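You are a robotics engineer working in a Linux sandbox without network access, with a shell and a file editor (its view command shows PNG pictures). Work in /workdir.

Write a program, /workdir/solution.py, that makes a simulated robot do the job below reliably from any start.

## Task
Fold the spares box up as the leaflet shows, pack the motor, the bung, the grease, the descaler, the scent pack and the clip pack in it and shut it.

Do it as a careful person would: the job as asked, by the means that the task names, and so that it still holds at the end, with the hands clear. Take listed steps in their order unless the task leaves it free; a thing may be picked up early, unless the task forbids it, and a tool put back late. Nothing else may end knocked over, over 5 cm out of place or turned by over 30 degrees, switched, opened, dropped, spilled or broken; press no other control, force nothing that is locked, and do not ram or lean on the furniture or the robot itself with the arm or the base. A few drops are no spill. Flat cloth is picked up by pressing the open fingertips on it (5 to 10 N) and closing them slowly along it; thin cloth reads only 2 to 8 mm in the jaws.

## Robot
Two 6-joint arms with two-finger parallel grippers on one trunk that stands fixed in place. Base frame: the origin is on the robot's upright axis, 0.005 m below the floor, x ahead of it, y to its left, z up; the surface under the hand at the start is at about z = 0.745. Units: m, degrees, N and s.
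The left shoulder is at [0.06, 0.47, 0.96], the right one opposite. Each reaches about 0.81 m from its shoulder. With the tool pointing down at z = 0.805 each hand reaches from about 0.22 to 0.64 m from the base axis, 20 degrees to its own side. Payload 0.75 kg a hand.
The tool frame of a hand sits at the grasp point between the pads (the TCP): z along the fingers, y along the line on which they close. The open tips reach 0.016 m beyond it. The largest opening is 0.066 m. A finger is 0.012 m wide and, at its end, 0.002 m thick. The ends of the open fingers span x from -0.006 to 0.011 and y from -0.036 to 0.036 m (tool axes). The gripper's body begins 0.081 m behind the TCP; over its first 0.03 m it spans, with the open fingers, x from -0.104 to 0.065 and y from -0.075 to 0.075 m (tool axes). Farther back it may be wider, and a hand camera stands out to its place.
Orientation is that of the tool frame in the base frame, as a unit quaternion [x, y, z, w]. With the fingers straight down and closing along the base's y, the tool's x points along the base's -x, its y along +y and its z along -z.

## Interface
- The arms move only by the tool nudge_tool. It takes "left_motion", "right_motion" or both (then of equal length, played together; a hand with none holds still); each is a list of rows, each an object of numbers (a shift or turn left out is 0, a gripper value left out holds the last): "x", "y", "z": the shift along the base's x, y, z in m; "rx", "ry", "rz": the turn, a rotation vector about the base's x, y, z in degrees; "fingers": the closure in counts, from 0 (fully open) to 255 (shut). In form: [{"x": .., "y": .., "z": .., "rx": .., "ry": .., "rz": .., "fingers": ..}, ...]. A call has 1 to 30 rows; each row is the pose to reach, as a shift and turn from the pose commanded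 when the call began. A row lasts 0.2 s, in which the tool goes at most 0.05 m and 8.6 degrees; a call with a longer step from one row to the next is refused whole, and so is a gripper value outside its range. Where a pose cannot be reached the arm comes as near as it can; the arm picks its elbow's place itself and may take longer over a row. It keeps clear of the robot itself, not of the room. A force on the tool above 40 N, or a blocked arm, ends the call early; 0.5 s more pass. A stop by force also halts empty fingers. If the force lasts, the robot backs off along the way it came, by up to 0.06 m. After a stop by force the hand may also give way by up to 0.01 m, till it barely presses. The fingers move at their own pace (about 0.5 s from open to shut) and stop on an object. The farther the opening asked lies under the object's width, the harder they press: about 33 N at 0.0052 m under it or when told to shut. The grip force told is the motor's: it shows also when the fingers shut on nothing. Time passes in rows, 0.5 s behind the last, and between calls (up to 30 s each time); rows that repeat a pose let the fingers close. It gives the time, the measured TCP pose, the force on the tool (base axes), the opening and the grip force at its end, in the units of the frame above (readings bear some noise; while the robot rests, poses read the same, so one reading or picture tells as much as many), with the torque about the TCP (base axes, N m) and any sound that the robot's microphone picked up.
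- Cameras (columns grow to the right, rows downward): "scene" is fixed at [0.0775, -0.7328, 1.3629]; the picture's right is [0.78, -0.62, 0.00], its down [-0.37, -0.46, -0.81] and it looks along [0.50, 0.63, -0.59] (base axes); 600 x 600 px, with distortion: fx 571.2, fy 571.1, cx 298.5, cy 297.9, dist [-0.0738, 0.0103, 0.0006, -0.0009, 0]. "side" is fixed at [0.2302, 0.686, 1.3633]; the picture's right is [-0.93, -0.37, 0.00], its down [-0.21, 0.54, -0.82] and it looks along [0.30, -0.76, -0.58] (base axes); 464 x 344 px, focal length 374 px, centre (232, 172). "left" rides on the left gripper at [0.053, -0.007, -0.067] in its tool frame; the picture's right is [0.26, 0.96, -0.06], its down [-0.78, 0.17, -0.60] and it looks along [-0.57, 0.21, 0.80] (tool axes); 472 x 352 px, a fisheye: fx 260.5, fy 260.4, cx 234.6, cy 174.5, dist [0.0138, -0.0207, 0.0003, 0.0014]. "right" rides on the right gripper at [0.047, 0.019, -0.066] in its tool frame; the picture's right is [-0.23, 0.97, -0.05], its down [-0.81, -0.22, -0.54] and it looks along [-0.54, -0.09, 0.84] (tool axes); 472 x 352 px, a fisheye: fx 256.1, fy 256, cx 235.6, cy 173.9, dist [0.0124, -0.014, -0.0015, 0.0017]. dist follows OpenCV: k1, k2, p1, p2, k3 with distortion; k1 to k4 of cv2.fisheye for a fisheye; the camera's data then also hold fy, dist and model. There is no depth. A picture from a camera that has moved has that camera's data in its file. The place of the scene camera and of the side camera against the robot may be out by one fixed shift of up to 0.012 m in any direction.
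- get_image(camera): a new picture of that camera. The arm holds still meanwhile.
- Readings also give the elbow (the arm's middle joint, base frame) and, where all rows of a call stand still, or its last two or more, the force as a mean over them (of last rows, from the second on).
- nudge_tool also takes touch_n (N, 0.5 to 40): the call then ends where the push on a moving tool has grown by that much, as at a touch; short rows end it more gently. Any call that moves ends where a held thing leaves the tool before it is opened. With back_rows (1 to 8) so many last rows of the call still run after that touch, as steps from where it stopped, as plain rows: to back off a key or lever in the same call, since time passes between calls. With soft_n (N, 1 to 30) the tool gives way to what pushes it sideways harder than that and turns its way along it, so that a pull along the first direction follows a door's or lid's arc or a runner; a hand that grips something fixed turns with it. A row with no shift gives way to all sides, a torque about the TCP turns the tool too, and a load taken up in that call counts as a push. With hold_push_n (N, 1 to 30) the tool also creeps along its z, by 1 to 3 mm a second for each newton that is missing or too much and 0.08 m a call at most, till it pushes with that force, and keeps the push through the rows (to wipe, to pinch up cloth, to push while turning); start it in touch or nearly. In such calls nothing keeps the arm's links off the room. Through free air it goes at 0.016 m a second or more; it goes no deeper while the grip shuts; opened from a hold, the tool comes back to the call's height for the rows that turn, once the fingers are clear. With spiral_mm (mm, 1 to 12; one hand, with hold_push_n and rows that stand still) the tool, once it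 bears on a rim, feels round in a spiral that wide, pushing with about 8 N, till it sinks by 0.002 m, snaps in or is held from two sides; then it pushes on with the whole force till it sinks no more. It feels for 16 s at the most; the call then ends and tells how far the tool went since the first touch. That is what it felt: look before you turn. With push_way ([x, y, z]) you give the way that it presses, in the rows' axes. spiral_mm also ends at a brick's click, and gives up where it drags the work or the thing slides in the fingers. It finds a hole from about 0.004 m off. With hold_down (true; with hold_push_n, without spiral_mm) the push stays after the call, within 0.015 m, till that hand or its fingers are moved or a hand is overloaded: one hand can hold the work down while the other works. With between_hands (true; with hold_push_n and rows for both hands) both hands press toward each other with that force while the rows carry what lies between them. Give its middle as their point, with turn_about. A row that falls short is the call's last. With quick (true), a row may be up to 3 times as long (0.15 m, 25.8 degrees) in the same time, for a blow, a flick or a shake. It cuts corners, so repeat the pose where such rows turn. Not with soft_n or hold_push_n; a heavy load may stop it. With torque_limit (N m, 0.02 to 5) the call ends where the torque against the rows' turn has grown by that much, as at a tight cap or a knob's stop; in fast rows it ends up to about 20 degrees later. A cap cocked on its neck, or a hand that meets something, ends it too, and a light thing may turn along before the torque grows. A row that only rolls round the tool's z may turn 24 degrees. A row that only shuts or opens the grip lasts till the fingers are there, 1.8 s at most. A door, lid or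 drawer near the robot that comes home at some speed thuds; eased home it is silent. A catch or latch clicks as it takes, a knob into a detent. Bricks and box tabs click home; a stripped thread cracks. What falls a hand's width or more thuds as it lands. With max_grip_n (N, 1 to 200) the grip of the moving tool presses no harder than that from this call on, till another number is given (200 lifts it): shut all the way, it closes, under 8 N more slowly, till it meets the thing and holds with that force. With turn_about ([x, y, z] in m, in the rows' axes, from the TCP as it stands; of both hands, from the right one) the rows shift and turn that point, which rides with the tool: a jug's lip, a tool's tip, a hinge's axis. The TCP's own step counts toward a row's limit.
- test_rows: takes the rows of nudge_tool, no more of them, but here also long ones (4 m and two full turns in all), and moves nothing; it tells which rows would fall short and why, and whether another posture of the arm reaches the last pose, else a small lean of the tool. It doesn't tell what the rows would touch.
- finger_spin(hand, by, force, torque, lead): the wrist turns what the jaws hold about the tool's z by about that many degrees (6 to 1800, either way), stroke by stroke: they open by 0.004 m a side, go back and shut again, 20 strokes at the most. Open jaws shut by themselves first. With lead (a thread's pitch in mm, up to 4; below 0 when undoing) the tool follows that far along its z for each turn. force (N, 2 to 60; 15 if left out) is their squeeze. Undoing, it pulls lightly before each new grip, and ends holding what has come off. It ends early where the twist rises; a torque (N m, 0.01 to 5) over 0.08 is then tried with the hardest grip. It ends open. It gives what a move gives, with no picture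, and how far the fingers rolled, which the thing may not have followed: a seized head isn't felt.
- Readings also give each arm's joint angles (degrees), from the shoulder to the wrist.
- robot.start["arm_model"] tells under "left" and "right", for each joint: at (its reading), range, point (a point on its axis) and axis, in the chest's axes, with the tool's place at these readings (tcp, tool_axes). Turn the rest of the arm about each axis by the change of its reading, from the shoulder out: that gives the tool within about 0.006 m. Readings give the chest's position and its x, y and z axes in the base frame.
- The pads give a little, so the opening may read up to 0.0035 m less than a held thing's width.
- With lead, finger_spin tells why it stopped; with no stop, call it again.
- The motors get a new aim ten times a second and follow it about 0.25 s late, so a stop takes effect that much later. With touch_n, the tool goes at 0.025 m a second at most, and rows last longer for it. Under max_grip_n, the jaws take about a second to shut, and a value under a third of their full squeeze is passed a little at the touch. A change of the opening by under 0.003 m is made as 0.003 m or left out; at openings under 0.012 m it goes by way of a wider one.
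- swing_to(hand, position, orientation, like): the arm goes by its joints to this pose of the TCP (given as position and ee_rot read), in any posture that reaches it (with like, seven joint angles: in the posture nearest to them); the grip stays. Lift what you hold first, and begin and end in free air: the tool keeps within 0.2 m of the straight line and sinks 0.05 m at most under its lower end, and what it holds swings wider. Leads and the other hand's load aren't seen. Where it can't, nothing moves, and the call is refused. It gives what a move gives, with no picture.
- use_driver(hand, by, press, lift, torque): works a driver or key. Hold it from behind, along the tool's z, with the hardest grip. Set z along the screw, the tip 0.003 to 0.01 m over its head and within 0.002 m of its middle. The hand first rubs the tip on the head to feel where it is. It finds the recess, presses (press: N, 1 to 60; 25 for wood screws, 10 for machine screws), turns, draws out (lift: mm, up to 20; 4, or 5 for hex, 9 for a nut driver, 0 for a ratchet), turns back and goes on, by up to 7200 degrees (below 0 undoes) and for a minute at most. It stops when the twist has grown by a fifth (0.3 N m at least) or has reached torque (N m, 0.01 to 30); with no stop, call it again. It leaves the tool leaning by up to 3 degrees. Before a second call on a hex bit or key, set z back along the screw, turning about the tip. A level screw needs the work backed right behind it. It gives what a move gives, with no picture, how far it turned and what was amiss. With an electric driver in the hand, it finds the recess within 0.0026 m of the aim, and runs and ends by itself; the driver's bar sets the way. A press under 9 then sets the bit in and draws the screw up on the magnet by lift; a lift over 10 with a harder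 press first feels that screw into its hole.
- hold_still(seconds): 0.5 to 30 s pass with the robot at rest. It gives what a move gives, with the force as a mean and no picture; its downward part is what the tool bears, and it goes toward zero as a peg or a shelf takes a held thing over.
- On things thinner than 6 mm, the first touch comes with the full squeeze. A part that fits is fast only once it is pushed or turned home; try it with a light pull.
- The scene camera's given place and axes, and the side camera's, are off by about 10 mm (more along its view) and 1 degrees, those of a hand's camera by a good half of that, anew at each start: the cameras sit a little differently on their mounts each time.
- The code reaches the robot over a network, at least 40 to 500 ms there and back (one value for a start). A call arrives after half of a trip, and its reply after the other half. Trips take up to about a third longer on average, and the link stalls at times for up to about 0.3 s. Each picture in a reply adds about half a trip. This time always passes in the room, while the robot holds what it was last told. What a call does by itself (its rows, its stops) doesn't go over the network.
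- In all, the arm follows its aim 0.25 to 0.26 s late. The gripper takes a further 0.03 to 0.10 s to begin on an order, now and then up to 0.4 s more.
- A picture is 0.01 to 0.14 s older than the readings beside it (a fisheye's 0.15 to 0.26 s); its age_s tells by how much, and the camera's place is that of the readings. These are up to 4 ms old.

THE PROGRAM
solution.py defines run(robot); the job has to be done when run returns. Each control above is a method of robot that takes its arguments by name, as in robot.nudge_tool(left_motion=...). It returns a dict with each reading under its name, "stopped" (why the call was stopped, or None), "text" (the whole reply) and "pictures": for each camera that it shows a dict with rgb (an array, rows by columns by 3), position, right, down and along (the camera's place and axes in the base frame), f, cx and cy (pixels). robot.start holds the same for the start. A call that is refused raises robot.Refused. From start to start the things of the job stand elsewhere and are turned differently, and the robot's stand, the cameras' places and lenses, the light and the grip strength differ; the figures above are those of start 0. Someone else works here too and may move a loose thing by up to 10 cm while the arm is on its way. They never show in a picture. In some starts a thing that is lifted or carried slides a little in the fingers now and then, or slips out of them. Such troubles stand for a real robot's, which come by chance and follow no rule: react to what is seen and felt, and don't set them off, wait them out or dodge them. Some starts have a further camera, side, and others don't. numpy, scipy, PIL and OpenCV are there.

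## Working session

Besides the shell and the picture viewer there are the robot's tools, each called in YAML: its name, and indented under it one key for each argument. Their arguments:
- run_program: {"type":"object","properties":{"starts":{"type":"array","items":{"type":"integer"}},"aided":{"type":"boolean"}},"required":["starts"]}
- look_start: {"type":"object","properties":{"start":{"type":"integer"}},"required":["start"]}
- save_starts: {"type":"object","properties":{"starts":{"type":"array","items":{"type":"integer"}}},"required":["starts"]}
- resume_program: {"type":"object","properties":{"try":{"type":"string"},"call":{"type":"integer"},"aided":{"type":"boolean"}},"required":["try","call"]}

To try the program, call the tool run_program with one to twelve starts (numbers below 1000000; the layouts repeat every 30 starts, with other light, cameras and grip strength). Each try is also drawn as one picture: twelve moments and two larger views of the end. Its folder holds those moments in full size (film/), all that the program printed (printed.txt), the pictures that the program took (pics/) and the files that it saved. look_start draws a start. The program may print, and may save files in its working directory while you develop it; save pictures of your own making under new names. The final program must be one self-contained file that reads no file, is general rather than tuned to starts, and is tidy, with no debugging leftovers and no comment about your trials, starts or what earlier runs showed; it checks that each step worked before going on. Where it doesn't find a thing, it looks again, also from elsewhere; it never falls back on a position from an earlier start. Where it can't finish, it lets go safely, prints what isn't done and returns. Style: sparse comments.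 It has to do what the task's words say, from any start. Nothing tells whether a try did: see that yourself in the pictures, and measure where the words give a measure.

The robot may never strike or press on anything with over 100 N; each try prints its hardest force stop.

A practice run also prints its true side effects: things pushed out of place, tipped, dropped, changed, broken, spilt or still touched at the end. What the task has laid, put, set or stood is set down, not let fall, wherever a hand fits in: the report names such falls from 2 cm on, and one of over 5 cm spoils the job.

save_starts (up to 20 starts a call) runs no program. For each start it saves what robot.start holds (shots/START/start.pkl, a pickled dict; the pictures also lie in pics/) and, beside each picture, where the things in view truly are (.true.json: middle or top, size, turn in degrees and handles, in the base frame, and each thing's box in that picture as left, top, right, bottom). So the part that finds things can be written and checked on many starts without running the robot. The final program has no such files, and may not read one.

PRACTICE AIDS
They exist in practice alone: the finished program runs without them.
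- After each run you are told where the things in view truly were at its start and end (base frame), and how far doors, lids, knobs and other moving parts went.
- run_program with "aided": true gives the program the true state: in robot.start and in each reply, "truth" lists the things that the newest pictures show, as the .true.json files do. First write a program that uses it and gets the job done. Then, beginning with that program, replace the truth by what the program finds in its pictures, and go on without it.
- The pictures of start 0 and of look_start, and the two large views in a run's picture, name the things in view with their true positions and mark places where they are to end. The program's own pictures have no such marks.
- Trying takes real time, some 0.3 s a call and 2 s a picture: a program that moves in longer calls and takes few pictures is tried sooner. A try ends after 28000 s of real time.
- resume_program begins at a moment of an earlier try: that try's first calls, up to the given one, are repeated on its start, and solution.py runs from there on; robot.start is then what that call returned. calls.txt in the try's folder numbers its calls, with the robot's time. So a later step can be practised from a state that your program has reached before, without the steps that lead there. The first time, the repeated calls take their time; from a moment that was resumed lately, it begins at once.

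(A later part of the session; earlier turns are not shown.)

```bash
cd /workdir && cat src/a_geom.py src/b_kin.py src/c_box.py src/d_arms.py
```

```text
import re

import cv2
import numpy as np
from scipy import ndimage
from scipy.optimize import least_squares
from scipy.spatial.transform import Rotation

MM = 0.001
EX, EY, EZ = np.eye(3)


def unit(v):
    v = np.asarray(v, float)
    return v / np.maximum(np.linalg.norm(v, axis=-1, keepdims=True), 1e-12)


def rot(axis, degrees):
    return cv2.Rodrigues(unit(axis) * np.radians(degrees))[0]


def rotvec(R):
    return Rotation.from_matrix(R).as_rotvec()


def turned(axis, radians):
    """Rotations about a coordinate axis (0, 1 or 2), for any array of angles."""
    i, j = (axis + 1) % 3, (axis + 2) % 3
    R = np.zeros(np.shape(radians) + (3, 3))
    R[..., axis, axis] = 1
    R[..., i, i] = R[..., j, j] = np.cos(radians)
    R[..., j, i] = np.sin(radians)
    R[..., i, j] = -R[..., j, i]
    return R


def frame(R=None, p=(0, 0, 0)):
    R = np.eye(3) if R is None else R
    T = np.zeros(np.broadcast_shapes(R.shape[:-2], np.shape(p)[:-1]) + (4, 4))
    T[..., :3, :3], T[..., :3, 3], T[..., 3, 3] = R, p, 1
    return T


def twist(v):
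    return frame(cv2.Rodrigues(np.asarray(v[3:6], float))[0], v[:3])


def inv(T):
    R = np.swapaxes(T[..., :3, :3], -1, -2)
    return frame(R, -(R @ T[..., :3, 3:])[..., 0])


def apply(T, points):
    points = np.asarray(points, float)
    shift = T[..., None, :3, 3] if T.ndim > 2 and points.ndim > 1 else T[..., :3, 3]
    return points @ np.swapaxes(T[..., :3, :3], -1, -2) + shift


def hinge(point, axis, degrees):
    R = rot(axis, degrees)
    return frame(R, point - R @ point)


class Picture:
    """An image with its lens model and the camera pose that came with it."""

    def __init__(self, data):
        self.rgb = np.ascontiguousarray(data["rgb"], np.uint8)
        self.h, self.w = self.rgb.shape[:2]
        self.f = np.array([data["f"], data.get("fy", data["f"])], float)
        self.c = np.array([data["cx"], data["cy"]], float)
        self.fisheye = data.get("model") == "fisheye"
        self.k = np.zeros(5)
        if data.get("dist") is not None:
            self.k[:len(data["dist"])] = data["dist"]
        u, _, vt = np.linalg.svd(np.column_stack([data["right"], data["down"], data["along"]]))
        self.pose = frame(u @ vt, data["position"])

    def _distort(self, xy):
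        k1, k2, p1, p2, k3 = self.k
        x, y = xy[..., 0], xy[..., 1]
        r2 = np.minimum(x * x + y * y, 2.0)
        g = 1 + r2 * (k1 + r2 * (k2 + r2 * k3))
        return np.stack([x * g + 2 * p1 * x * y + p2 * (r2 + 2 * x * x),
                         y * g + p1 * (r2 + 2 * y * y) + 2 * p2 * x * y], -1)

    def _bend(self, t):
        k, t2 = self.k, np.minimum(t * t, 2.0)
        return 1 + t2 * (k[0] + t2 * (k[1] + t2 * (k[2] + t2 * k[3])))

    def pixels(self, local):
        """Pixels of points given in the camera's own frame."""
        if self.fisheye:
            r = np.maximum(np.hypot(local[..., 0], local[..., 1]), 1e-9)
            t = np.arctan2(r, local[..., 2])
            xy = local[..., :2] * (t * self._bend(t) / r)[..., None]
        else:
            xy = self._distort(local[..., :2] / np.maximum(local[..., 2:], 1e-3))
        return xy * self.f + self.c

    def rays(self, uv):
        """Unit rays of pixels in the camera's own frame."""
        xy = (np.asarray(uv, float) - self.c) / self.f
        if self.fisheye:
            r = np.maximum(np.hypot(xy[..., 0], xy[..., 1]), 1e-9)
            t = r
            for _ in range(6):
                t = r / self._bend(t)
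            return np.concatenate([xy * (np.sin(t) / r)[..., None], np.cos(t)[..., None]], -1)
        g = xy
        for _ in range(8):
            g = g + xy - self._distort(g)
        return unit(np.concatenate([g, np.ones_like(g[..., :1])], -1))

    def project(self, points, pose=None):
        return self.pixels(apply(inv(self.pose if pose is None else pose), points))

    def on_level(self, uv, z):
        d = self.rays(uv) @ self.pose[:3, :3].T
        return self.pose[:3, 3] + d * ((z - self.pose[2, 3]) / np.minimum(d[..., 2:], -1e-3))

    def inside(self, uv, margin=2):
        return ((uv[..., 0] >= margin) & (uv[..., 0] <= self.w - 1 - margin)
                & (uv[..., 1] >= margin) & (uv[..., 1] <= self.h - 1 - margin))


def sample(image, uv):
    uv = np.asarray(uv, np.float32)
    grid = uv if uv.ndim == 3 else uv.reshape(-1, 1, 2)
    out = cv2.remap(image, grid[..., 0], grid[..., 1], cv2.INTER_LINEAR, borderMode=cv2.BORDER_CONSTANT)
    return out.reshape(uv.shape[:-1] + image.shape[2:])
SHOULDER = np.array([0.06, 0.47, 0.96])
UPPER_ARM = np.array([0.05955, 0.0, 0.3])
FOREARM, WRIST = 0.3, 0.1997
JOINT_RANGE = np.radians([[-175, 175], [-104, 70], [2, 178], [-175, 175], [-105, 126], [-175, 175]])
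EASY_POSTURE = np.radians([0, 0, 90, 0, 90, 0])
SIDE = {"left": 1, "right": -1}


def joints_of(reading, hand):
    """The six moving joints in radians, with the same senses for both arms."""
    q = np.radians(np.delete(np.array(reading[hand + "_joint angles"], float), 2))
    return q * [-SIDE[hand], 1, 1, -SIDE[hand], 1, -SIDE[hand]]


def chain(hand, q):
    """Tool pose, and a point and the axis of each joint."""
    q = np.moveaxis(q, -1, 0)
    R2 = turned(2, q[0]) @ turned(1, q[1])
    R3 = R2 @ turned(1, q[2])
    R5 = R3 @ turned(2, q[3]) @ turned(1, q[4])
    shoulder = SHOULDER * [1, SIDE[hand], 1] + 0 * R2[..., 0]
    elbow = shoulder + R2 @ UPPER_ARM
    wrist = elbow + R3[..., 2] * FOREARM
    tool = frame(R5 @ turned(2, q[5]), wrist + R5[..., 2] * WRIST)
    points = np.stack([shoulder, shoulder, elbow, wrist, wrist, wrist], -2)
    axes = np.stack([EZ + 0 * wrist, R2[..., 1], R2[..., 1], R3[..., 2], R5[..., 1], R5[..., 2]], -2)
    return tool, points, axes


def solve_arm(hand, T, near=None):
    """Joint angles for tool poses, and the reach that is left in metres."""
    d = T[..., :3, 3] - T[..., :3, 2] * WRIST - SHOULDER * [1, SIDE[hand], 1]
    span, upper = np.linalg.norm(d, axis=-1), np.linalg.norm(UPPER_ARM)
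    crook = np.arctan2(UPPER_ARM[0], UPPER_ARM[2])
    at_shoulder = np.arccos(np.clip((upper ** 2 + span ** 2 - FOREARM ** 2) / (2 * upper * span), -1, 1))
    at_elbow = np.arccos(np.clip((upper ** 2 + FOREARM ** 2 - span ** 2) / (2 * upper * FOREARM), -1, 1))
    q = [np.arctan2(d[..., 1], d[..., 0]), np.arctan2(np.hypot(d[..., 0], d[..., 1]), d[..., 2]) - at_shoulder - crook,
         np.pi - at_elbow + crook]
    W = turned(1, -q[1] - q[2]) @ turned(2, -q[0]) @ T[..., :3, :3]
    q = np.stack(q + [np.arctan2(W[..., 1, 2], W[..., 0, 2]), np.arccos(np.clip(W[..., 2, 2], -1, 1)),
                      np.arctan2(W[..., 2, 1], -W[..., 2, 0])], -1)
    near, weights = (EASY_POSTURE, [0, 0, 0, 1, 0.5, 0]) if near is None else (near, np.ones(6))
    a, b = [o - 2 * np.pi * np.round((o - near) / (2 * np.pi))
            for o in (q, q * [1, 1, 1, 1, -1, 1] + [0, 0, 0, np.pi, 0, np.pi])]
    return np.where((abs(a - near) @ weights < abs(b - near) @ weights)[..., None], a, b), upper + FOREARM - span


def posture_margin(q, spare):
    """1 or more for an easy posture, below 0 for one that cannot be used."""
    limits = np.degrees(np.minimum(q - JOINT_RANGE[:, 0], JOINT_RANGE[:, 1] - q).min(-1))
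    bend = np.abs(np.degrees(q[..., 4]))
    return np.minimum((spare - 0.004) / 0.025, np.min([(limits - 4) / 15, (bend - 9) / 15, (102 - bend) / 8], 0))


def aim(z, x):
    """Tool orientation with its fingers along z and its camera side toward x."""
    z = unit(z)
    y = unit(np.cross(z, x))
    return np.column_stack([np.cross(y, z), y, z])


def pointing(azimuth, tilt, roll):
    """Tool orientation: fingers tilted from straight down toward the azimuth, then rolled.

    At roll 0 the hand camera is underneath, on the side away from the azimuth."""
    return turned(2, np.radians(azimuth)) @ turned(1, np.radians(180 - tilt)) @ turned(2, np.radians(roll))


def _orientations(step=10):
    ways = [(azimuth, tilt, roll) for tilt in range(0, 101, step) for roll in range(0, 360, 15)
            for azimuth in np.linspace(0, 360, 1 + round(360 / step * np.sin(np.radians(tilt))), endpoint=False)]
    return pointing(*np.transpose(ways))


ORIENTATIONS = _orientations()
# Box frame: origin in the middle of the bottom panel, y toward the lid, z up; lengths in mm.
HALF_CARD = 1.6


def _mirrored(half):
    return half + [(-x, y) for x, y in reversed(half)]


def _panels():
    """name: (parent, point on the crease, axis of folding, outline in the flat blank)."""
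    panels = {
        "bottom": (None, (0, 0), EX, _mirrored([(91.6, -81.6), (91.6, 81.6)])),
        "front": ("bottom", (0, -81.6), -EX, _mirrored([(93.2, -132.6), (93.2, -81.6)])),
        "rim": ("front", (0, -132.6), -EX, _mirrored([(89.3, -139.2), (89.3, -132.6)])),
        "inner": ("rim", (0, -139.2), -EX,
                  _mirrored([(33, -188.3), (35, -191.4), (66, -191.4), (68, -188.3), (86.6, -188.3), (89.3, -139.2)])),
        "back": ("bottom", (0, 81.6), EX, _mirrored([(91.6, 81.6), (91.6, 132.6)])),
        "lid": ("back", (0, 132.6), EX, _mirrored([(87, 132.6), (87, 285.3)])),
        "flap": ("lid", (0, 285.3), EX, _mirrored([(82, 285.3), (70, 328.8)])),
    }
    for s in (-1, 1):
        def sided(points):
            return [(s * x, y) for x, y in points][::s]
        panels["side", s] = ("bottom", (s * 91.6, 0), -s * EY, sided([(91.6, -78), (143, -78), (143, 78), (91.6, 78)]))
        panels["front ear", s] = (("side", s), (0, -78), -EX,
                                  sided([(95, -137.5), (131.2, -137.5), (141.2, -118), (141.2, -78), (95, -78)]))
        panels["back ear", s] = (("side", s), (0, 78), EX,
                                 sided([(95, 78), (141.2, 78), (141.2, 116.5), (131, 135.8), (95, 135.8)]))
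        panels["wing", s] = ("lid", (s * 87, 0), -s * EY,
                             sided([(87, 137.4), (101.5, 142.7), (113.5, 155.3), (123, 170.8), (130, 187.3),
                                    (130, 262.3), (87, 279.7)]))
    return {name: (parent, np.append(pivot, 0) * MM, axis, np.array(outline, float) * MM)
            for name, (parent, pivot, axis, outline) in panels.items()}


PANELS = _panels()
SLABS = {name: (np.append(outline.min(0), -HALF_CARD * MM), np.append(outline.max(0), HALF_CARD * MM))
         for name, (_, _, _, outline) in PANELS.items()}
CREASES = {name: frame(np.column_stack([np.cross(EZ, axis), EZ, axis]), pivot)
           for name, (_, pivot, axis, _) in PANELS.items()}


def panel_frames(angles):
    frames = {None: np.eye(4)}
    for name, (parent, pivot, axis, _) in PANELS.items():
        frames[name] = frames[parent] @ hinge(pivot, axis, angles.get(name, 0))
    return frames


def within(outline, points):
    x, y = points[..., 0, None], points[..., 1, None]
    a, b = outline, np.roll(outline, -1, 0)
    crossing = (a[:, 1] > y) != (b[:, 1] > y)
    at = a[:, 0] + (y - a[:, 1]) * (b[:, 0] - a[:, 0]) / (b[:, 1] - a[:, 1] + 1e-12)
    return (crossing & (x < at)).sum(-1) % 2 == 1


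def _cut_edges(step=5 * MM):
    """name: points along the panel's cut edges, with their outward normals."""
    edges = {}
    for name, (_, _, _, outline) in PANELS.items():
        points, normals = [], []
        for a, b in zip(outline, np.roll(outline, -1, 0)):
            count = int(np.linalg.norm(b - a) / step)
            normal = unit([b[1] - a[1], a[0] - b[0]])
            for i in range(count):
                p = a + (b - a) * (i + 0.5) / count
                if not any(within(other[3], p + normal * 0.3 * MM) for other in PANELS.values()):
                    points.append([*p, 0])
                    normals.append([*normal, 0])
        edges[name] = np.reshape(points, (-1, 3)), np.reshape(normals, (-1, 3))
    return edges


CUT_EDGES = _cut_edges()


def _blank_outline():
    points = np.vstack([e[0] for e in CUT_EDGES.values()])
    normals = np.vstack([e[1] for e in CUT_EDGES.values()])
    free = ~np.any([within(p[3], points + normals * 6 * MM) for p in PANELS.values()], 0)
    return points[free] + EZ * HALF_CARD * MM, normals[free]


OUTLINE = _blank_outline()
class Trouble(Exception):
    """A step did not work."""


MAX_OPENING = 0.066
TIP = np.array([3, 0, 15]) * MM
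NO_LOAD = np.zeros((0, 4))
STIFFNESS = np.array([45, 265, 227, 78, 37, 10.4])
SAG = np.radians([0, 0.168, 0.158, 0.8, 0.7, 0])
FRICTION = np.radians([0.22, 0.1, 0.3, 0.12, 0.06, 0.3])
LOAD_FRICTION = np.radians([0, 0.09, 0.035, 0, 0, 0])


def gravity_torque(hand, q):
    tool, points, axes = chain(hand, q)
    masses = np.array([0, 0.79, 0.32, 0.41, 0.115, 0.6])
    forearm = points[3] - points[2]
    centres = np.array([points[0], points[1] + 0.7 * (points[2] - points[1]), points[2] + 0.35 * forearm,
                        points[2] + 0.84 * forearm, points[3] + 0.047 * axes[5], apply(tool, [-0.015, 0, -0.09])])
    carried = np.cumsum(masses[::-1])[::-1]
    lever = np.cumsum((masses[:, None] * centres)[::-1], 0)[::-1] - carried[:, None] * points
    return 9.81 * (axes[:, 1] * lever[:, 0] - axes[:, 0] * lever[:, 1])


def between(A, B, t):
    turn = cv2.Rodrigues(rotvec(B[:3, :3] @ A[:3, :3].T) * t)[0]
    return frame(turn @ A[:3, :3], A[:3, 3] + t * (B[:3, 3] - A[:3, 3]))


def apart(A, B):
    """Distance in metres and angle in degrees between two poses."""
    cosine = ((A[..., :3, :3] * B[..., :3, :3]).sum((-1, -2)) - 1) / 2
    return np.linalg.norm(B[..., :3, 3] - A[..., :3, 3], axis=-1), np.degrees(np.arccos(np.clip(cosine, -1, 1)))


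class Arm:
    """One arm: its readings, what it was told, and where it truly is."""

    def __init__(self, hand, start):
        self.hand = hand
        self.shoulder = SHOULDER * [1, SIDE[hand], 1]
        self.errors = np.zeros(17)
        self.read(start)
        self.mount = inv(chain(hand, self.q)[0]) @ Picture(start["pictures"][hand]).pose
        self.sag, self.drag = np.ones(6), np.ones(6)
        self.lags = []
        self.load = NO_LOAD
        self.asked = self.opening
        self.guess_told()

    def guess_told(self):
        """Work out the joints' aims from the motors' torque."""
        self.way, self.push = np.zeros(6), np.zeros(3)
        _, points, axes = chain(self.hand, self.q)
        self.told = self.q - self.lag(self.q, self.way) - np.cross(axes, points[3] - points) @ self.force / STIFFNESS

    def read(self, reading):
        q = joints_of(reading, self.hand)
        T = chain(self.hand, q)[0]
        T[:3, 3] = reading[self.hand + "_position"]
        self.q = np.r_[solve_arm(self.hand, T, q)[0][:3], q[3:]]
        self.opening = reading[self.hand + "_opening"]
        self.force = np.array(reading.get(self.hand + "_mean force", reading[self.hand + "_force"]))

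    def base(self, errors):
        return frame(None, self.shoulder) @ twist(np.append(errors[:5], 0)) @ frame(None, -self.shoulder)

    def tool(self, q=None, errors=None):
        errors = self.errors if errors is None else errors
        return self.base(errors) @ chain(self.hand, (self.q if q is None else q) + errors[5:11])[0]

    def lens(self, errors=None):
        return self.mount @ twist((self.errors if errors is None else errors)[11:])

    def solve(self, T, near=None):
        offsets = self.errors[5:11]
        q, spare = solve_arm(self.hand, inv(self.base(self.errors)) @ T, None if near is None else near + offsets)
        return q - offsets, spare

    def lag(self, q, way):
        """How far the joints stay off their aim when they move that way."""
        load = gravity_torque(self.hand, q)
        return self.sag * SAG * load - way * self.drag * (FRICTION + LOAD_FRICTION * np.abs(load))

    def learn_lag(self, moved):
        load = gravity_torque(self.hand, self.q)
        terms = [SAG * load, -self.way * (FRICTION + LOAD_FRICTION * np.abs(load)), self.q - self.told]
        self.lags = self.lags[-40:] + [np.array(terms) * moved]
        for j, data in enumerate(np.degrees(self.lags).transpose(2, 0, 1)):
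            data = np.vstack([data, [[0.4, 0, 0.4], [0, 0.2, 0.2]]])
            self.sag[j], self.drag[j] = np.clip(np.linalg.lstsq(data[:, :2], data[:, 2], rcond=None)[0], 0, 2.5)

    def route(self, poses, forces, openings, step, turn):
        """Joint angles, pushes and openings along straight lines through the poses."""
        route, loads, A = [self.q], [np.append(self.push, self.asked)], self.tool()
        for B, load in zip(poses, np.column_stack([forces, openings])):
            distance, angle = apart(A, B)
            count = max(1, int(np.ceil(max(distance / step, angle / turn, np.linalg.norm(load - loads[-1]) / 4))))
            loads += list(np.linspace(loads[-1], load, count + 1)[1:])
            for i in range(count):
                route.append(self.solve(between(A, B, (i + 1) / count), route[-1])[0])
            A = B
        return route[1:], np.array(loads)[1:, :3], np.array(loads)[1:, 3]

    def give(self, q, force):
        """How far the aims have to lead the joints for the fingertips to push with that force."""
        tool, points, axes = chain(self.hand, q)
        return np.cross(axes, apply(tool, TIP) - points) @ force / STIFFNESS

    def bridged(self, aims, openings):
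        """(aim, opening) rows, with further ones wherever a step is too long for a row."""
        rows = [(self.told, None)]
        for q, opening in zip(aims, np.broadcast_to(openings, len(aims))):
            distance, angle = apart(chain(self.hand, rows[-1][0])[0], chain(self.hand, q)[0])
            rows += [(a, opening) for a in np.linspace(rows[-1][0], q, int(max(distance / 0.04, angle / 7.5)) + 2)[1:]]
        return rows[1:]

    def rows(self, plan):
        origin, rows = chain(self.hand, self.told)[0], []
        for self.told, opening in plan:
            T = chain(self.hand, self.told)[0]
            values = np.r_[T[:3, 3] - origin[:3, 3], np.degrees(rotvec(T[:3, :3] @ origin[:3, :3].T))]
            rows.append(dict(zip(("x", "y", "z", "rx", "ry", "rz"), values.tolist())))
            if opening is not None:
                self.asked, rows[-1]["fingers"] = float(opening), closure(opening)
        return rows

    def aims(self, route):
        """What the joints have to be told in order to follow the route."""
        aims, at = [], self.q.copy()
        for q in route:
            moving = np.abs(q - at) > np.radians(0.03)
            self.way = np.where(moving, np.sign(q - at), self.way)
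            at = np.where(moving, q, at)
            aims.append(q - self.lag(q, self.way))
        return aims


def closure(opening):
    return float(np.clip(255 * (1 - opening / MAX_OPENING), 0, 255))


class Rig:
    """Both arms and the cameras."""

    def __init__(self, robot):
        self.robot = robot
        self.arms = {hand: Arm(hand, robot.start) for hand in SIDE}
        self.reply = robot.start
        self.brace = None

    def other(self, arm):
        return self.arms["left" if arm.hand == "right" else "right"]

    def _note(self, reply):
        self.reply = reply
        for arm in self.arms.values():
            arm.read(reply)

    def send(self, aims, openings=None, carrying=False, **options):
        """Play joint aims, {arm: [q, ...]}, and openings, {arm: m or [m, ...]}, as rows."""
        plans = {arm: arm.bridged(qs, (openings or {}).get(arm)) for arm, qs in aims.items()}
        stops = 0
        while plans:
            count = min(30, max(map(len, plans.values())))
            motions = {arm.hand + "_motion": arm.rows((plan + plan[-1:] * count)[:count]) for arm, plan in plans.items()}
            self._note(self.robot.nudge_tool(**motions, **options))
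            why = self.reply["stopped"] or "short" in self.reply["text"] and "a move fell short"
            if not why:
                plans = {arm: plan[count:] for arm, plan in plans.items() if plan[count:]}
                continue
            row, stops = re.search(r"row (\d+)", why), stops + 1
            left = {arm: plans.get(arm, [])[int(row[1]) - 1 if row else count:] or [(arm.told, None)] for arm in self.arms.values()}
            for arm in self.arms.values():
                arm.guess_told()
            if carrying or stops > 5 or "left the tool" not in why:
                self.brace = None
                raise Trouble(why)
            plans = {arm: arm.bridged(*zip(*plan)) for arm, plan in left.items()}

    def follow(self, arm, poses, forces=np.zeros(3), step=0.01, turn=6, opening=None, rest=1):
        """Go through the poses in straight lines while the fingertips push with the forces."""
        openings = np.broadcast_to(arm.asked if opening is None else opening, len(poses))
        route, pushes, openings = arm.route(poses, np.broadcast_to(forces, (len(poses), 3)), openings, step, turn)
        aims = [a + arm.give(q, push) for a, q, push in zip(arm.aims(route), route, pushes)]
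        self.send({arm: aims + aims[-1:] * rest}, opening is not None and {arm: np.pad(openings, (0, rest), "edge")})
        arm.push = pushes[-1]

    def together(self, moves, count):
        """Move both hands at once: {arm: (poses, force)}, with count rows from each pose to the next."""
        aims = {}
        for arm, (poses, force) in moves.items():
            route = [arm.solve(between(A, B, (i + 1) / count), arm.q)[0] for A, B in zip(poses, poses[1:]) for i in range(count)]
            aims[arm] = [a + arm.give(q, force) for a, q in zip(arm.aims(route), route)]
            arm.push = force
        self.send(aims)

    def reach(self, arm, T, way, most, within=1.2 * MM, tip=TIP, tries=4):
        """Adjust the push along a way until the fingertips are at their place; gives what they stay short by."""
        for _ in range(tries + 1):
            short = (apply(T, tip) - apply(arm.tool(), tip)) @ way
            softness = (apply(arm.tool(arm.q + arm.give(arm.q, way)), TIP) - apply(arm.tool(), TIP)) @ way
            more = np.clip(np.clip(short / softness, -4, 4), -2 - arm.push @ way, most - arm.push @ way)
            if abs(short) < within or abs(more) < 0.1 or _ == tries:
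                return short
            goal = arm.told + arm.give(arm.q, more * way)
            self.send({arm: [(arm.told + goal) / 2, goal, goal]})
            arm.push = arm.push + more * way

    def lean(self, arm, force, firm=1.0):
        """Push on what the fingertips rest against; firm is the share of the joints' friction that is added."""
        lead = arm.give(arm.q, force)
        arm.way = firm * np.clip(lead / np.radians(0.2), -1, 1)
        goal = arm.q - arm.lag(arm.q, arm.way) + lead
        self.send({arm: arm.told + np.outer([0.35, 0.7, 1, 1], goal - arm.told)})
        arm.push = force

    def wait(self, seconds):
        self._note(self.robot.hold_still(seconds=seconds))

    def settle(self, arm, T, within=0.7 * MM, tries=3):
        """Correct a pose in free air."""
        goal = arm.solve(T, arm.q)[0]
        for _ in range(tries):
            if apart(arm.tool(), T)[0] < within:
                break
            miss = goal - arm.q
            way = np.where(np.abs(miss) > np.radians(0.05), np.sign(miss), arm.way)
            told = np.where(way == arm.way, arm.told + miss, goal - arm.lag(goal, 0.9 * way))
            arm.way = way
            self.send({arm: [told] * 2})

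    def swing(self, arm, T):
        q = arm.solve(T)[0]
        arm.way = np.sign(q - arm.q)
        told = q - arm.lag(q, arm.way)
        T = chain(arm.hand, told)[0]
        like = np.insert(np.degrees(told) * [-SIDE[arm.hand], 1, 1, -SIDE[arm.hand], 1, -SIDE[arm.hand]], 2, 0)
        self._note(self.robot.swing_to(hand=arm.hand, position=T[:3, 3].tolist(), like=like.tolist(),
                                       orientation=Rotation.from_matrix(T[:3, :3]).as_quat().tolist()))
        arm.told = told

    def fingers(self, arm, opening, **options):
        self.send({arm: [arm.told] * 2}, {arm: [opening]}, **options)

    def look(self, arm):
        picture = Picture(self.robot.get_image(camera=arm.hand)["pictures"][arm.hand])
        picture.q = solve_arm(arm.hand, picture.pose @ inv(arm.mount), arm.q)[0]
        picture.arm = arm
        picture.pose = arm.tool(picture.q) @ arm.lens()
        return picture
```

```bash
cd /workdir && cat src/e_blank.py src/f_plan.py src/g_survey.py
```

```text
NOMINAL_TABLE = 0.743
ERROR_SPREAD = np.r_[[5 * MM, 5 * MM, 1.5 * MM], np.radians([0.5, 0.5, 1.5, 0.8, 0.8, 3, 3, 3]),
                     [4 * MM] * 3, np.radians([0.3] * 3)]


def smooth(picture, sigma=0.8):
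    return cv2.GaussianBlur(picture.rgb.astype(np.float32), (0, 0), sigma)


def redness(rgb):
    return np.log((rgb[..., 0] + 8) / (rgb[..., 1] + 8))


def dark_parts(rgb):
    """The robot's own black parts, a little enlarged."""
    kernel = np.ones((7, 7), np.uint8)
    return cv2.dilate(cv2.morphologyEx((rgb.max(2) < 45).astype(np.uint8), cv2.MORPH_OPEN, kernel), kernel)


def card_threshold(rgb):
    """The redness that parts the card from the table."""
    values = np.clip(redness(rgb)[rgb.max(2) > 50] * 160 + 128, 0, 255).astype(np.uint8)
    level = cv2.threshold(values.reshape(1, -1), 0, 255, cv2.THRESH_OTSU)[0]
    return float(np.clip((level - 128) / 160, -0.15, 0.2))


def spot_blank(picture, level=NOMINAL_TABLE, cell=5 * MM):
    """Rough pose of the flat blank in one picture, and a score for it."""
    rgb = smooth(picture)
    limit = card_threshold(rgb)
    xs, ys = np.arange(-0.1, 1.0, cell), np.arange(-0.7, 0.7, cell)
    grid = np.stack([*np.meshgrid(xs, ys), np.full((len(ys), len(xs)), level)], -1)
    card = (redness(rgb) > limit) & (rgb[..., 0] > 1.08 * rgb[..., 2])
    vote = (np.where(card, 1, np.where(redness(rgb) < limit, -1, -0.5)) * (dark_parts(rgb) == 0)).astype(np.float32)
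    top = sample(vote, picture.project(grid)) * (apply(inv(picture.pose), grid)[..., 2] > 0.05)
    half = int(0.37 / cell)
    shape = np.zeros((2 * half + 1,) * 2, np.uint8)
    for panel in PANELS.values():
        cv2.fillPoly(shape, [np.round(panel[3] / cell + half).astype(np.int32)], 1)
    band = np.ones((9, 9), np.uint8)
    template = (2.0 * shape - cv2.dilate(shape, band) - 0.7 * cv2.erode(shape, band)).astype(np.float32)
    best = (-1, None)
    for yaw in range(-180, 180, 4):
        rotated = cv2.warpAffine(template, cv2.getRotationMatrix2D((half, half), -yaw, 1), template.shape)
        _, score, _, (i, j) = cv2.minMaxLoc(cv2.matchTemplate(top.astype(np.float32), rotated, cv2.TM_CCORR))
        if score > best[0]:
            best = score, frame(rot(EZ, yaw), [xs[i + half], ys[j + half], level])
    return best[1], best[0] / np.abs(template).sum()


def image_normals(picture, points, normals, tangents, pose):
    uv = picture.project(points, pose)
    along = unit(picture.project(points + tangents * MM, pose) - uv)
    across = np.column_stack([along[:, 1], -along[:, 0]])
    return uv, across * np.sign(((picture.project(points + normals * MM, pose) - uv) * across).sum(1))[:, None]


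def peaks(scores, allowed, offsets):
    """Per row the strongest allowed peak: its place and its height."""
    rows = np.arange(len(scores))
    crest = np.zeros_like(allowed)
    crest[:, 1:-1] = (scores[:, 1:-1] >= scores[:, :-2]) & (scores[:, 1:-1] > scores[:, 2:])
    rated = np.where(allowed & crest, scores, 0)
    k = np.clip(rated.argmax(1), 1, scores.shape[1] - 2)
    a, b, c = scores[rows, k - 1], scores[rows, k], scores[rows, k + 1]
    shift = np.clip(0.5 * (a - c) / np.minimum(a - 2 * b + c, -1e-6), -1, 1)
    return offsets[k] + shift * (offsets[1] - offsets[0]), rated[rows, k]


def fit_blank(picture, view, reach=30):
    """Camera pose in the frame of the flat blank and its weight matrix, or None."""
    points, normals = OUTLINE
    rgb = smooth(picture)
    red, limit = redness(rgb), card_threshold(rgb)
    strength, dark = rgb @ np.float32([1, -0.7, 0]), dark_parts(rgb).astype(np.float32)
    for span in [r for r in (45, 30, 20, 12, 7, 4, 3) if r <= reach]:
        uv, across = image_normals(picture, points, normals, np.cross(normals, EZ), view)
        offsets = np.arange(-span - 3, span + 3.01, 0.5)
        lines = uv[:, None] + across[:, None] * offsets[:, None]
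        profile, colour = sample(strength, lines), sample(red, lines)
        allowed = ((colour[:, :-12] > limit) & (colour[:, 12:] < colour[:, :-12] - 0.1)
                   & (sample(dark, lines)[:, 6:-6] < 0.5) & picture.inside(lines[:, 6:-6], 5))
        shift, height = peaks(profile[:, 4:-8] - profile[:, 8:-4], allowed, offsets[6:-6])
        found = height > 6
        if found.sum() < 40:
            return None
        seen = (uv + across * shift[:, None])[found]
        fit = least_squares(lambda x: ((picture.project(points[found], view @ twist(x)) - seen) * across[found]).sum(1),
                            np.zeros(6), loss="cauchy", f_scale=max(0.5, span / 6), x_scale=[MM] * 3 + [0.004] * 3,
                            max_nfev=15)
        view = view @ twist(fit.x)
    close = np.abs(fit.fun) < 1
    expected = (picture.inside(uv, 5) & (sample(dark, uv) < 0.5)).sum()
    if close.sum() < max(60, 0.55 * expected):
        return None
    spread = 0.7 ** 2 * np.linalg.inv(fit.jac[close].T @ fit.jac[close]) + np.diag([0.25 * MM] * 3 + [0.001] * 3) ** 2
    return view, np.linalg.cholesky(np.linalg.inv(spread)).T


def calibrate(arms, box, sightings):
    """Fit the arms' errors and the blank's pose to (picture, view, weight) sightings."""
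    size = len(ERROR_SPREAD)

    def placed(x):
        return box @ frame(rot(EZ, x[-1]), x[-4:-1] * 0.01)

    def misses(x):
        errors = {arm: x[i * size:(i + 1) * size] * ERROR_SPREAD for i, arm in enumerate(arms)}
        lenses = {arm: arm.lens(errors[arm]) for arm in arms}
        bases = {arm: inv(placed(x)) @ arm.base(errors[arm]) for arm in arms}
        rows = []
        for picture, view, weight in sightings:
            arm = picture.arm
            D = inv(view) @ bases[arm] @ chain(arm.hand, picture.q + errors[arm][5:11])[0] @ lenses[arm]
            rows.append(weight @ np.r_[D[:3, 3], (D[[2, 0, 1], [1, 2, 0]] - D[[1, 2, 0], [2, 0, 1]]) / 2])
        return np.array(rows)

    x = np.concatenate([arm.errors / ERROR_SPREAD for arm in arms] + [np.zeros(4)])
    trust = np.ones((len(sightings), 1))
    for turn in range(5):
        now = misses(x)
        if turn > 1:
            trust = 1 / np.sqrt(1 + (now ** 2).mean(1, keepdims=True) / 6)
        slopes = np.array([((misses(x + 1e-4 * e) - now) * trust).ravel() / 1e-4 for e in np.eye(len(x))]).T
        x = x - np.linalg.lstsq(np.vstack([slopes, np.eye(len(x))[:-4]]), np.r_[(now * trust).ravel(), x[:-4]],
                                rcond=None)[0]
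    for i, arm in enumerate(arms):
        arm.errors = x[i * size:(i + 1) * size] * ERROR_SPREAD
    return placed(x), np.sqrt((misses(x) ** 2).mean(1))
FINGER_BALLS = np.array([
    (0, 1, 14, 1), (6, 1, 14, 1), (-1, 3, 7, 2.5), (7, 3, 7, 2.5), (-3, 4, -1, 3.5), (8, 4, -1, 3.5),
    (-6, 6, -10, 5), (9, 6, -10, 5), (-10, 9, -21, 6.5), (12, 9, -21, 6.5), (-14, 11, -33, 8), (15, 11, -33, 8),
    (-20, 14, -47, 9), (21, 14, -47, 9), (-10, 16, -63, 13), (10, 16, -63, 13)]) * MM
BODY_BALLS = np.array(
    [(x, y, -85, 16) for x in (-9, 9) for y in (-62, -37, -12, 12, 37, 62)]
    + [(52, -12, -78, 13), (52, 12, -78, 13), (32, 0, -82, 14), (-92, -10, -112, 20), (-92, 10, -112, 20),
       (-60, 0, -121, 18), (-15, 0, -115, 30), (0, 0, -155, 32), (0, 0, -200, 42)]) * MM
FOREARM_BALLS = np.linspace(0, 0.85, 6)
COMFORT = np.r_[np.tile(5 * MM - 0.08 * FINGER_BALLS[:, 2], 2), [12 * MM] * (len(BODY_BALLS) + len(FOREARM_BALLS))]
STAND_FRONT, STAND_TOP = 0.18, 0.85


def hand_balls(opening):
    finger = FINGER_BALLS + [0, opening / 2, 0, 0]
    return np.vstack([finger, finger * [1, -1, 1, 1], BODY_BALLS])


def finger_edges(finger, opening):
    """Tip corners and edge directions of the finger on the +y or -y side, or of both as one (0)."""
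    flanks = [(finger, 0, 0.087), (finger, 2 * MM, 0.4)] if finger else [(-1, 2 * MM, 0.4), (1, 2 * MM, 0.4)]
    corners = [(TIP[0] + x * 5 * MM, s * (opening / 2 + y), 16 * MM) for x in (-1, 1) for s, y, _ in flanks]
    return np.array(corners), np.array([(0.35 * x, s * slope, -1) for x in (-1, 1) for s, _, slope in flanks])


def arm_balls(arm, route, opening):
    """Centres (..., balls, 3) and radii of spheres that cover the hand and the forearm."""
    balls = hand_balls(opening)
    tool, points, _ = chain(arm.hand, np.asarray(route) + arm.errors[5:11])
    forearm = points[..., 2:3, :] + FOREARM_BALLS[:, None] * (points[..., 3:4, :] - points[..., 2:3, :])
    centres = np.concatenate([apply(tool, balls[:, :3]), forearm, apply(tool, arm.load[:, :3])], -2)
    return apply(arm.base(arm.errors), centres), np.r_[balls[:, 3], [0.04] * len(FOREARM_BALLS), arm.load[:, 3]]


def block_distance(points, low, high, rounded=False):
    d = np.maximum(low - points, points - high)
    if rounded:
        d[..., 0], d[..., 1] = np.hypot(points[..., 0], points[..., 1]) - high[0], -1
    outside = np.maximum(d, 0)
    return (np.sqrt(np.einsum("...i,...i", outside, outside))
            + np.minimum(np.maximum(np.maximum(d[..., 0], d[..., 1]), d[..., 2]), 0))


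class Thing:
    """A block or a disc that stands on the origin of its pose."""

    def __init__(self, name, pose, size, rounded):
        self.name, self.pose, self.size, self.rounded = name, pose, np.array(size), rounded
        self.cell = None

    def block(self):
        return self.pose, self.size * [-0.5, -0.5, 0], self.size * [0.5, 0.5, 1], self.rounded

    def balls(self):
        radius = self.size.min() / 2
        return np.array([(*(self.size / 2 - radius) * [x, y, 0] + EZ * radius, radius)
                         for x in (-1, 0, 1) for y in (-1, 1)])


class Scene:
    """What is known of the table and the things on it."""

    def __init__(self):
        self.box = None
        self.angles = dict.fromkeys(PANELS, 0.0)
        self.table = NOMINAL_TABLE
        self.blocks = {}
        self.things = []

    def crease(self, name, angles=None):
        """Frame of a panel's crease: x out along the unfolded panel, y its inner normal, z the axis."""
        parent = panel_frames({**self.angles, **(angles or {})})[PANELS[name][0]]
        return self.box @ parent @ CREASES[name]

    def gaps(self, centres, radii, angles=None, touched=(), finger=0, ignored=()):
        """Distance of each sphere from the nearest obstacle; the finger may meet what is touched."""
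        blocks = {"table": (np.eye(4), [-9, -9, 0], [9, 9, self.table]),
                  "stand": (np.eye(4), [-1, -1, 0], [STAND_FRONT, 1, STAND_TOP]), **self.blocks}
        if self.box is not None:
            frames = panel_frames({**self.angles, **(angles or {})})
            blocks.update({name: (self.box @ frames[name], *SLABS[name]) for name in PANELS})
        exempt = np.zeros(len(radii))
        exempt[len(FINGER_BALLS) * (finger < 0):len(FINGER_BALLS) * (2 - (finger > 0))] = 1
        nearest = np.ones(centres.shape[:-1])
        blocks.update({thing: thing.block() for thing in self.things})
        for name, (pose, *shape) in blocks.items():
            distance = block_distance(apply(inv(pose), centres.reshape(-1, 3)), *shape).reshape(nearest.shape)
            nearest = np.minimum(nearest, distance + exempt * (name in touched) + (name in ignored))
        return nearest - radii


def ball_gaps(centres, radii, others, other_radii):
    other_radii = np.broadcast_to(other_radii, others.shape[:-1]).ravel()
    others = others.reshape(-1, 3)
    squares = (centres ** 2).sum(-1)[..., None] + (others ** 2).sum(-1) - 2 * centres @ others.T
    return (np.sqrt(np.maximum(squares, 0)) - other_radii).min(-1) - radii


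def joint_line(arm, a, b, step=0.02, turn=5.5):
    move = np.abs(b - a)
    count = int(np.ceil(max(np.degrees(move).max() / turn, apart(arm.tool(a), arm.tool(b))[0] / step, 1)))
    while True:
        line = np.linspace(a, b, count + 1)
        poses = chain(arm.hand, line)[0]
        excess = (np.transpose(apart(poses[:-1], poses[1:])) / [1.4 * step, 1.15 * turn]).max()
        if excess <= 1:
            return line[1:]
        count = int(np.ceil(count * excess))


class Mover(Rig):
    """Moves through free air that keep clear of the scene and of the other arm."""

    def __init__(self, robot):
        super().__init__(robot)
        self.scene = Scene()
        self.random = np.random.default_rng(0)

    def clearance(self, arm, route, opening):
        balls, other = arm_balls(arm, route, opening), self.other(arm)
        return np.minimum(self.scene.gaps(*balls),
                          ball_gaps(*balls, *arm_balls(other, other.q, other.opening)) - 8 * MM).min(-1)

    def reachable(self, arm, point):
        """The orientations with which the fingertips can be brought to a point."""
        return ORIENTATIONS[posture_margin(*arm.solve(frame(ORIENTATIONS, point - ORIENTATIONS @ TIP))) > -0.4]

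    def choose(self, arm, paths, merit, opening, states=None, touched=(), finger=0, avoid=None, floor=-np.inf):
        """Index and score of the best of many paths (paths, steps, 4, 4); states are the folds at each step."""
        def bonus(margin):
            return np.where(margin > 0, -2 * (1 - np.minimum(margin, 1)) ** 2, -np.inf)

        q, spare = arm.solve(paths, arm.solve(paths[:, paths.shape[1] // 2])[0][:, None])
        scores = merit + bonus(posture_margin(q, spare).min(1)) - 0.1 * (q[..., 3] ** 2).max(1)
        order = np.argsort(-scores)
        best = None, floor
        for first in range(0, min(len(order), 4000), 100):
            batch = order[first:first + 100]
            batch = batch[scores[batch] > best[1]]
            room = np.ones(len(batch))
            for k in range(paths.shape[1]):
                if len(batch):
                    balls = arm_balls(arm, q[batch, k], np.broadcast_to(opening, paths.shape[1])[k])
                    gaps = self.scene.gaps(*balls, states and states[k], touched, finger)
                    if avoid:
                        gaps = np.minimum(gaps, (ball_gaps(*balls, *avoid) - 12 * MM) * COMFORT / (25 * MM))
                    room = np.minimum(room, (gaps / COMFORT).min(1))
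                    batch, room = (v[scores[batch] + bonus(room) > best[1]] for v in (batch, room))
            if len(batch):
                rated = scores[batch] + bonus(room)
                best = batch[rated.argmax()], rated.max()
        return best

    def _detours(self, arm, goal):
        def moved(q, up, back):
            T = arm.tool(q)
            wrist = T[:3, 3] - T[:3, 2] * WRIST - arm.shoulder
            shifted = wrist + EZ * up - unit(wrist * [1, 1, 0]) * back
            shifted *= min(1, 0.595 / np.linalg.norm(shifted))
            raised = arm.solve(frame(T[:3, :3], T[:3, 3] + shifted - wrist), q)[0]
            return raised if posture_margin(raised, 1) > 0 else np.r_[raised[:3], q[3:]]

        yield []
        for up, back in ((0.03, 0), (0.07, 0), (0.07, 0.06), (0.12, 0.03), (0.12, 0.12), (0.2, 0.06), (0.2, 0.18)):
            yield [moved(goal, up, back)]
            yield [moved(arm.q, up, back)]
            yield [moved(arm.q, up, back), moved(goal, up, back)]
        for _ in range(150):
            ends = [moved(q, *self.random.uniform(0, [0.2, 0.15])) for q in (arm.q, goal)]
            for q in ends:
                q[0] += self.random.normal(0, 0.12)
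            middle = moved(sum(ends) / 2, *self.random.uniform(0, [0.1, 0.15]))
            yield [ends[0], middle, ends[1]]

    def plan(self, arm, goal, opening, margin=0.018):
        ends = self.clearance(arm, [arm.q, goal], opening)
        places = [arm.tool(q)[:3, 3] for q in (arm.q, goal)]
        best = (-1, None)
        for vias in self._detours(arm, goal):
            if any(posture_margin(q, 1) < -0.3 for q in vias):
                continue
            stops = [arm.q] + vias + [goal]
            route = [q for a, b in zip(stops, stops[1:]) for q in joint_line(arm, a, b)]
            path = arm.tool(np.array(route))[:, :3, 3]
            needed = np.min([np.full(len(route), margin)] + [gap - 3 * MM + 0.2 * np.linalg.norm(path - p, axis=1)
                                                             for gap, p in zip(ends, places)], 0)
            slack = (self.clearance(arm, route, opening) - needed).min()
            if slack > best[0]:
                best = slack, route
            if slack >= 0:
                break
        if best[0] < -0.01:
            raise Trouble("no clear way for the %s arm" % arm.hand)
        return best[1]

    def travel(self, arm, T, opening=None, exact=False, near=None):
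        goal, spare = arm.solve(T, near)
        if posture_margin(goal, spare) < -0.3:
            raise Trouble("a place is out of the %s arm's reach" % arm.hand)
        opening = arm.asked if opening is None else opening
        route = [arm.q] + self.plan(arm, goal, max(opening, arm.opening))
        self.send({arm: arm.aims(route[1:] + route[-1:] * 2)}, None if opening == arm.asked else {arm: [opening]})
        arm.learn_lag((route[-1] - route[max(0, len(route) - 4)]) * arm.way > np.radians(0.7))
        if exact:
            self.settle(arm, T)

    def park(self, arm):
        self.travel(arm, frame(aim(-EZ, rot(EZ, -30 * SIDE[arm.hand]) @ -EX), [0.34, SIDE[arm.hand] * 0.42, 0.98]))
def bearing(arm, point):
    d = point - arm.shoulder
    return np.degrees(np.arctan2(d[1], d[0]))


class Surveyor(Mover):
    """Finds the blank and uses it to calibrate the arms."""

    def find_blank(self):
        pictures = [Picture(data) for data in self.robot.start["pictures"].values()]
        spots = sorted(((*spot_blank(p), p) for p in pictures), key=lambda s: -s[1])
        for box, _, picture in spots:
            if fit_blank(picture, inv(box) @ picture.pose, 20):
                self.scene.box = box
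                return
        raise Trouble("the flat box was not found")

    def calibration_views(self, arm, count):
        """Varied postures from which the hand camera sees much of the blank's outline."""
        lens, options = Picture(self.robot.start["pictures"][arm.hand]), []
        outline = apply(self.scene.box, OUTLINE[0])
        for _ in range(4000):
            target = apply(self.scene.box, [0, 0.06, 0]) + self.random.normal(0, [0.04, 0.07, 0])
            R = pointing(bearing(arm, target) + self.random.uniform(-80, 80), self.random.uniform(0, 55),
                         self.random.uniform(-180, 180))
            sight = R @ unit([-0.72, 0, 0.7])
            if sight[2] > -0.5:
                continue
            T = frame(R, target + sight * self.random.uniform(0.17, 0.3) / sight[2] - R @ arm.mount[:3, 3])
            q, spare = arm.solve(T)
            if posture_margin(q, spare) < 0.4 or abs(q[3]) > 1.5 or T[0, 3] > 0.48 or T[2, 3] < self.scene.table + 0.1:
                continue
            uv = lens.project(outline, T @ arm.mount)
            if (lens.inside(uv, 15) & ((uv[:, 1] < 140) | (abs(uv[:, 0] - lens.c[0]) < 80))).sum() < 140:
                continue
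            if self.clearance(arm, [q], MAX_OPENING)[0] > 0.05:
                options.append(q)
            if len(options) >= 80:
                break
        options, scale = np.array(options), np.array([2, 2, 2, 1, 1.5, 0.6])
        chosen = [options[np.argmax([arm.tool(q)[2, 3] - arm.tool(q)[2, 2] * 0.2 for q in options])]]
        while len(chosen) < count:
            chosen.append(options[np.min([np.linalg.norm((options - q) * scale, axis=1) for q in chosen], 0).argmax()])
        views = [chosen.pop(0)]
        while chosen:
            views.append(chosen.pop(int(np.argmin([np.abs(q - views[-1]).max() for q in chosen]))))
        return views

    def calibrate_arms(self):
        sightings = []
        arms = list(self.arms.values())
        for arm in arms:
            self.swing(arm, frame(aim(-EZ, -EX), [0.33, SIDE[arm.hand] * 0.4, 1.0]))
        for arm in arms:
            own = 0
            for q in self.calibration_views(arm, 11):
                self.travel(arm, arm.tool(q), MAX_OPENING)
                picture = self.look(arm)
                fit = fit_blank(picture, inv(self.scene.box) @ picture.pose, 20) if own else None
                fit = fit or fit_blank(picture, inv(spot_blank(picture)[0]) @ picture.pose)
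                fit = fit or fit_blank(picture, inv(self.scene.box) @ picture.pose, 45)
                if fit:
                    sightings.append((picture, *fit))
                    own += 1
                    if own in (1, 3, 6):
                        self.scene.box = calibrate(arms, self.scene.box, sightings)[0]
            self.park(arm)
        self.scene.box, misses = calibrate(arms, self.scene.box, sightings)
        self.scene.table = self.scene.box[2, 3] - HALF_CARD * MM
        print("calibration", misses)
```

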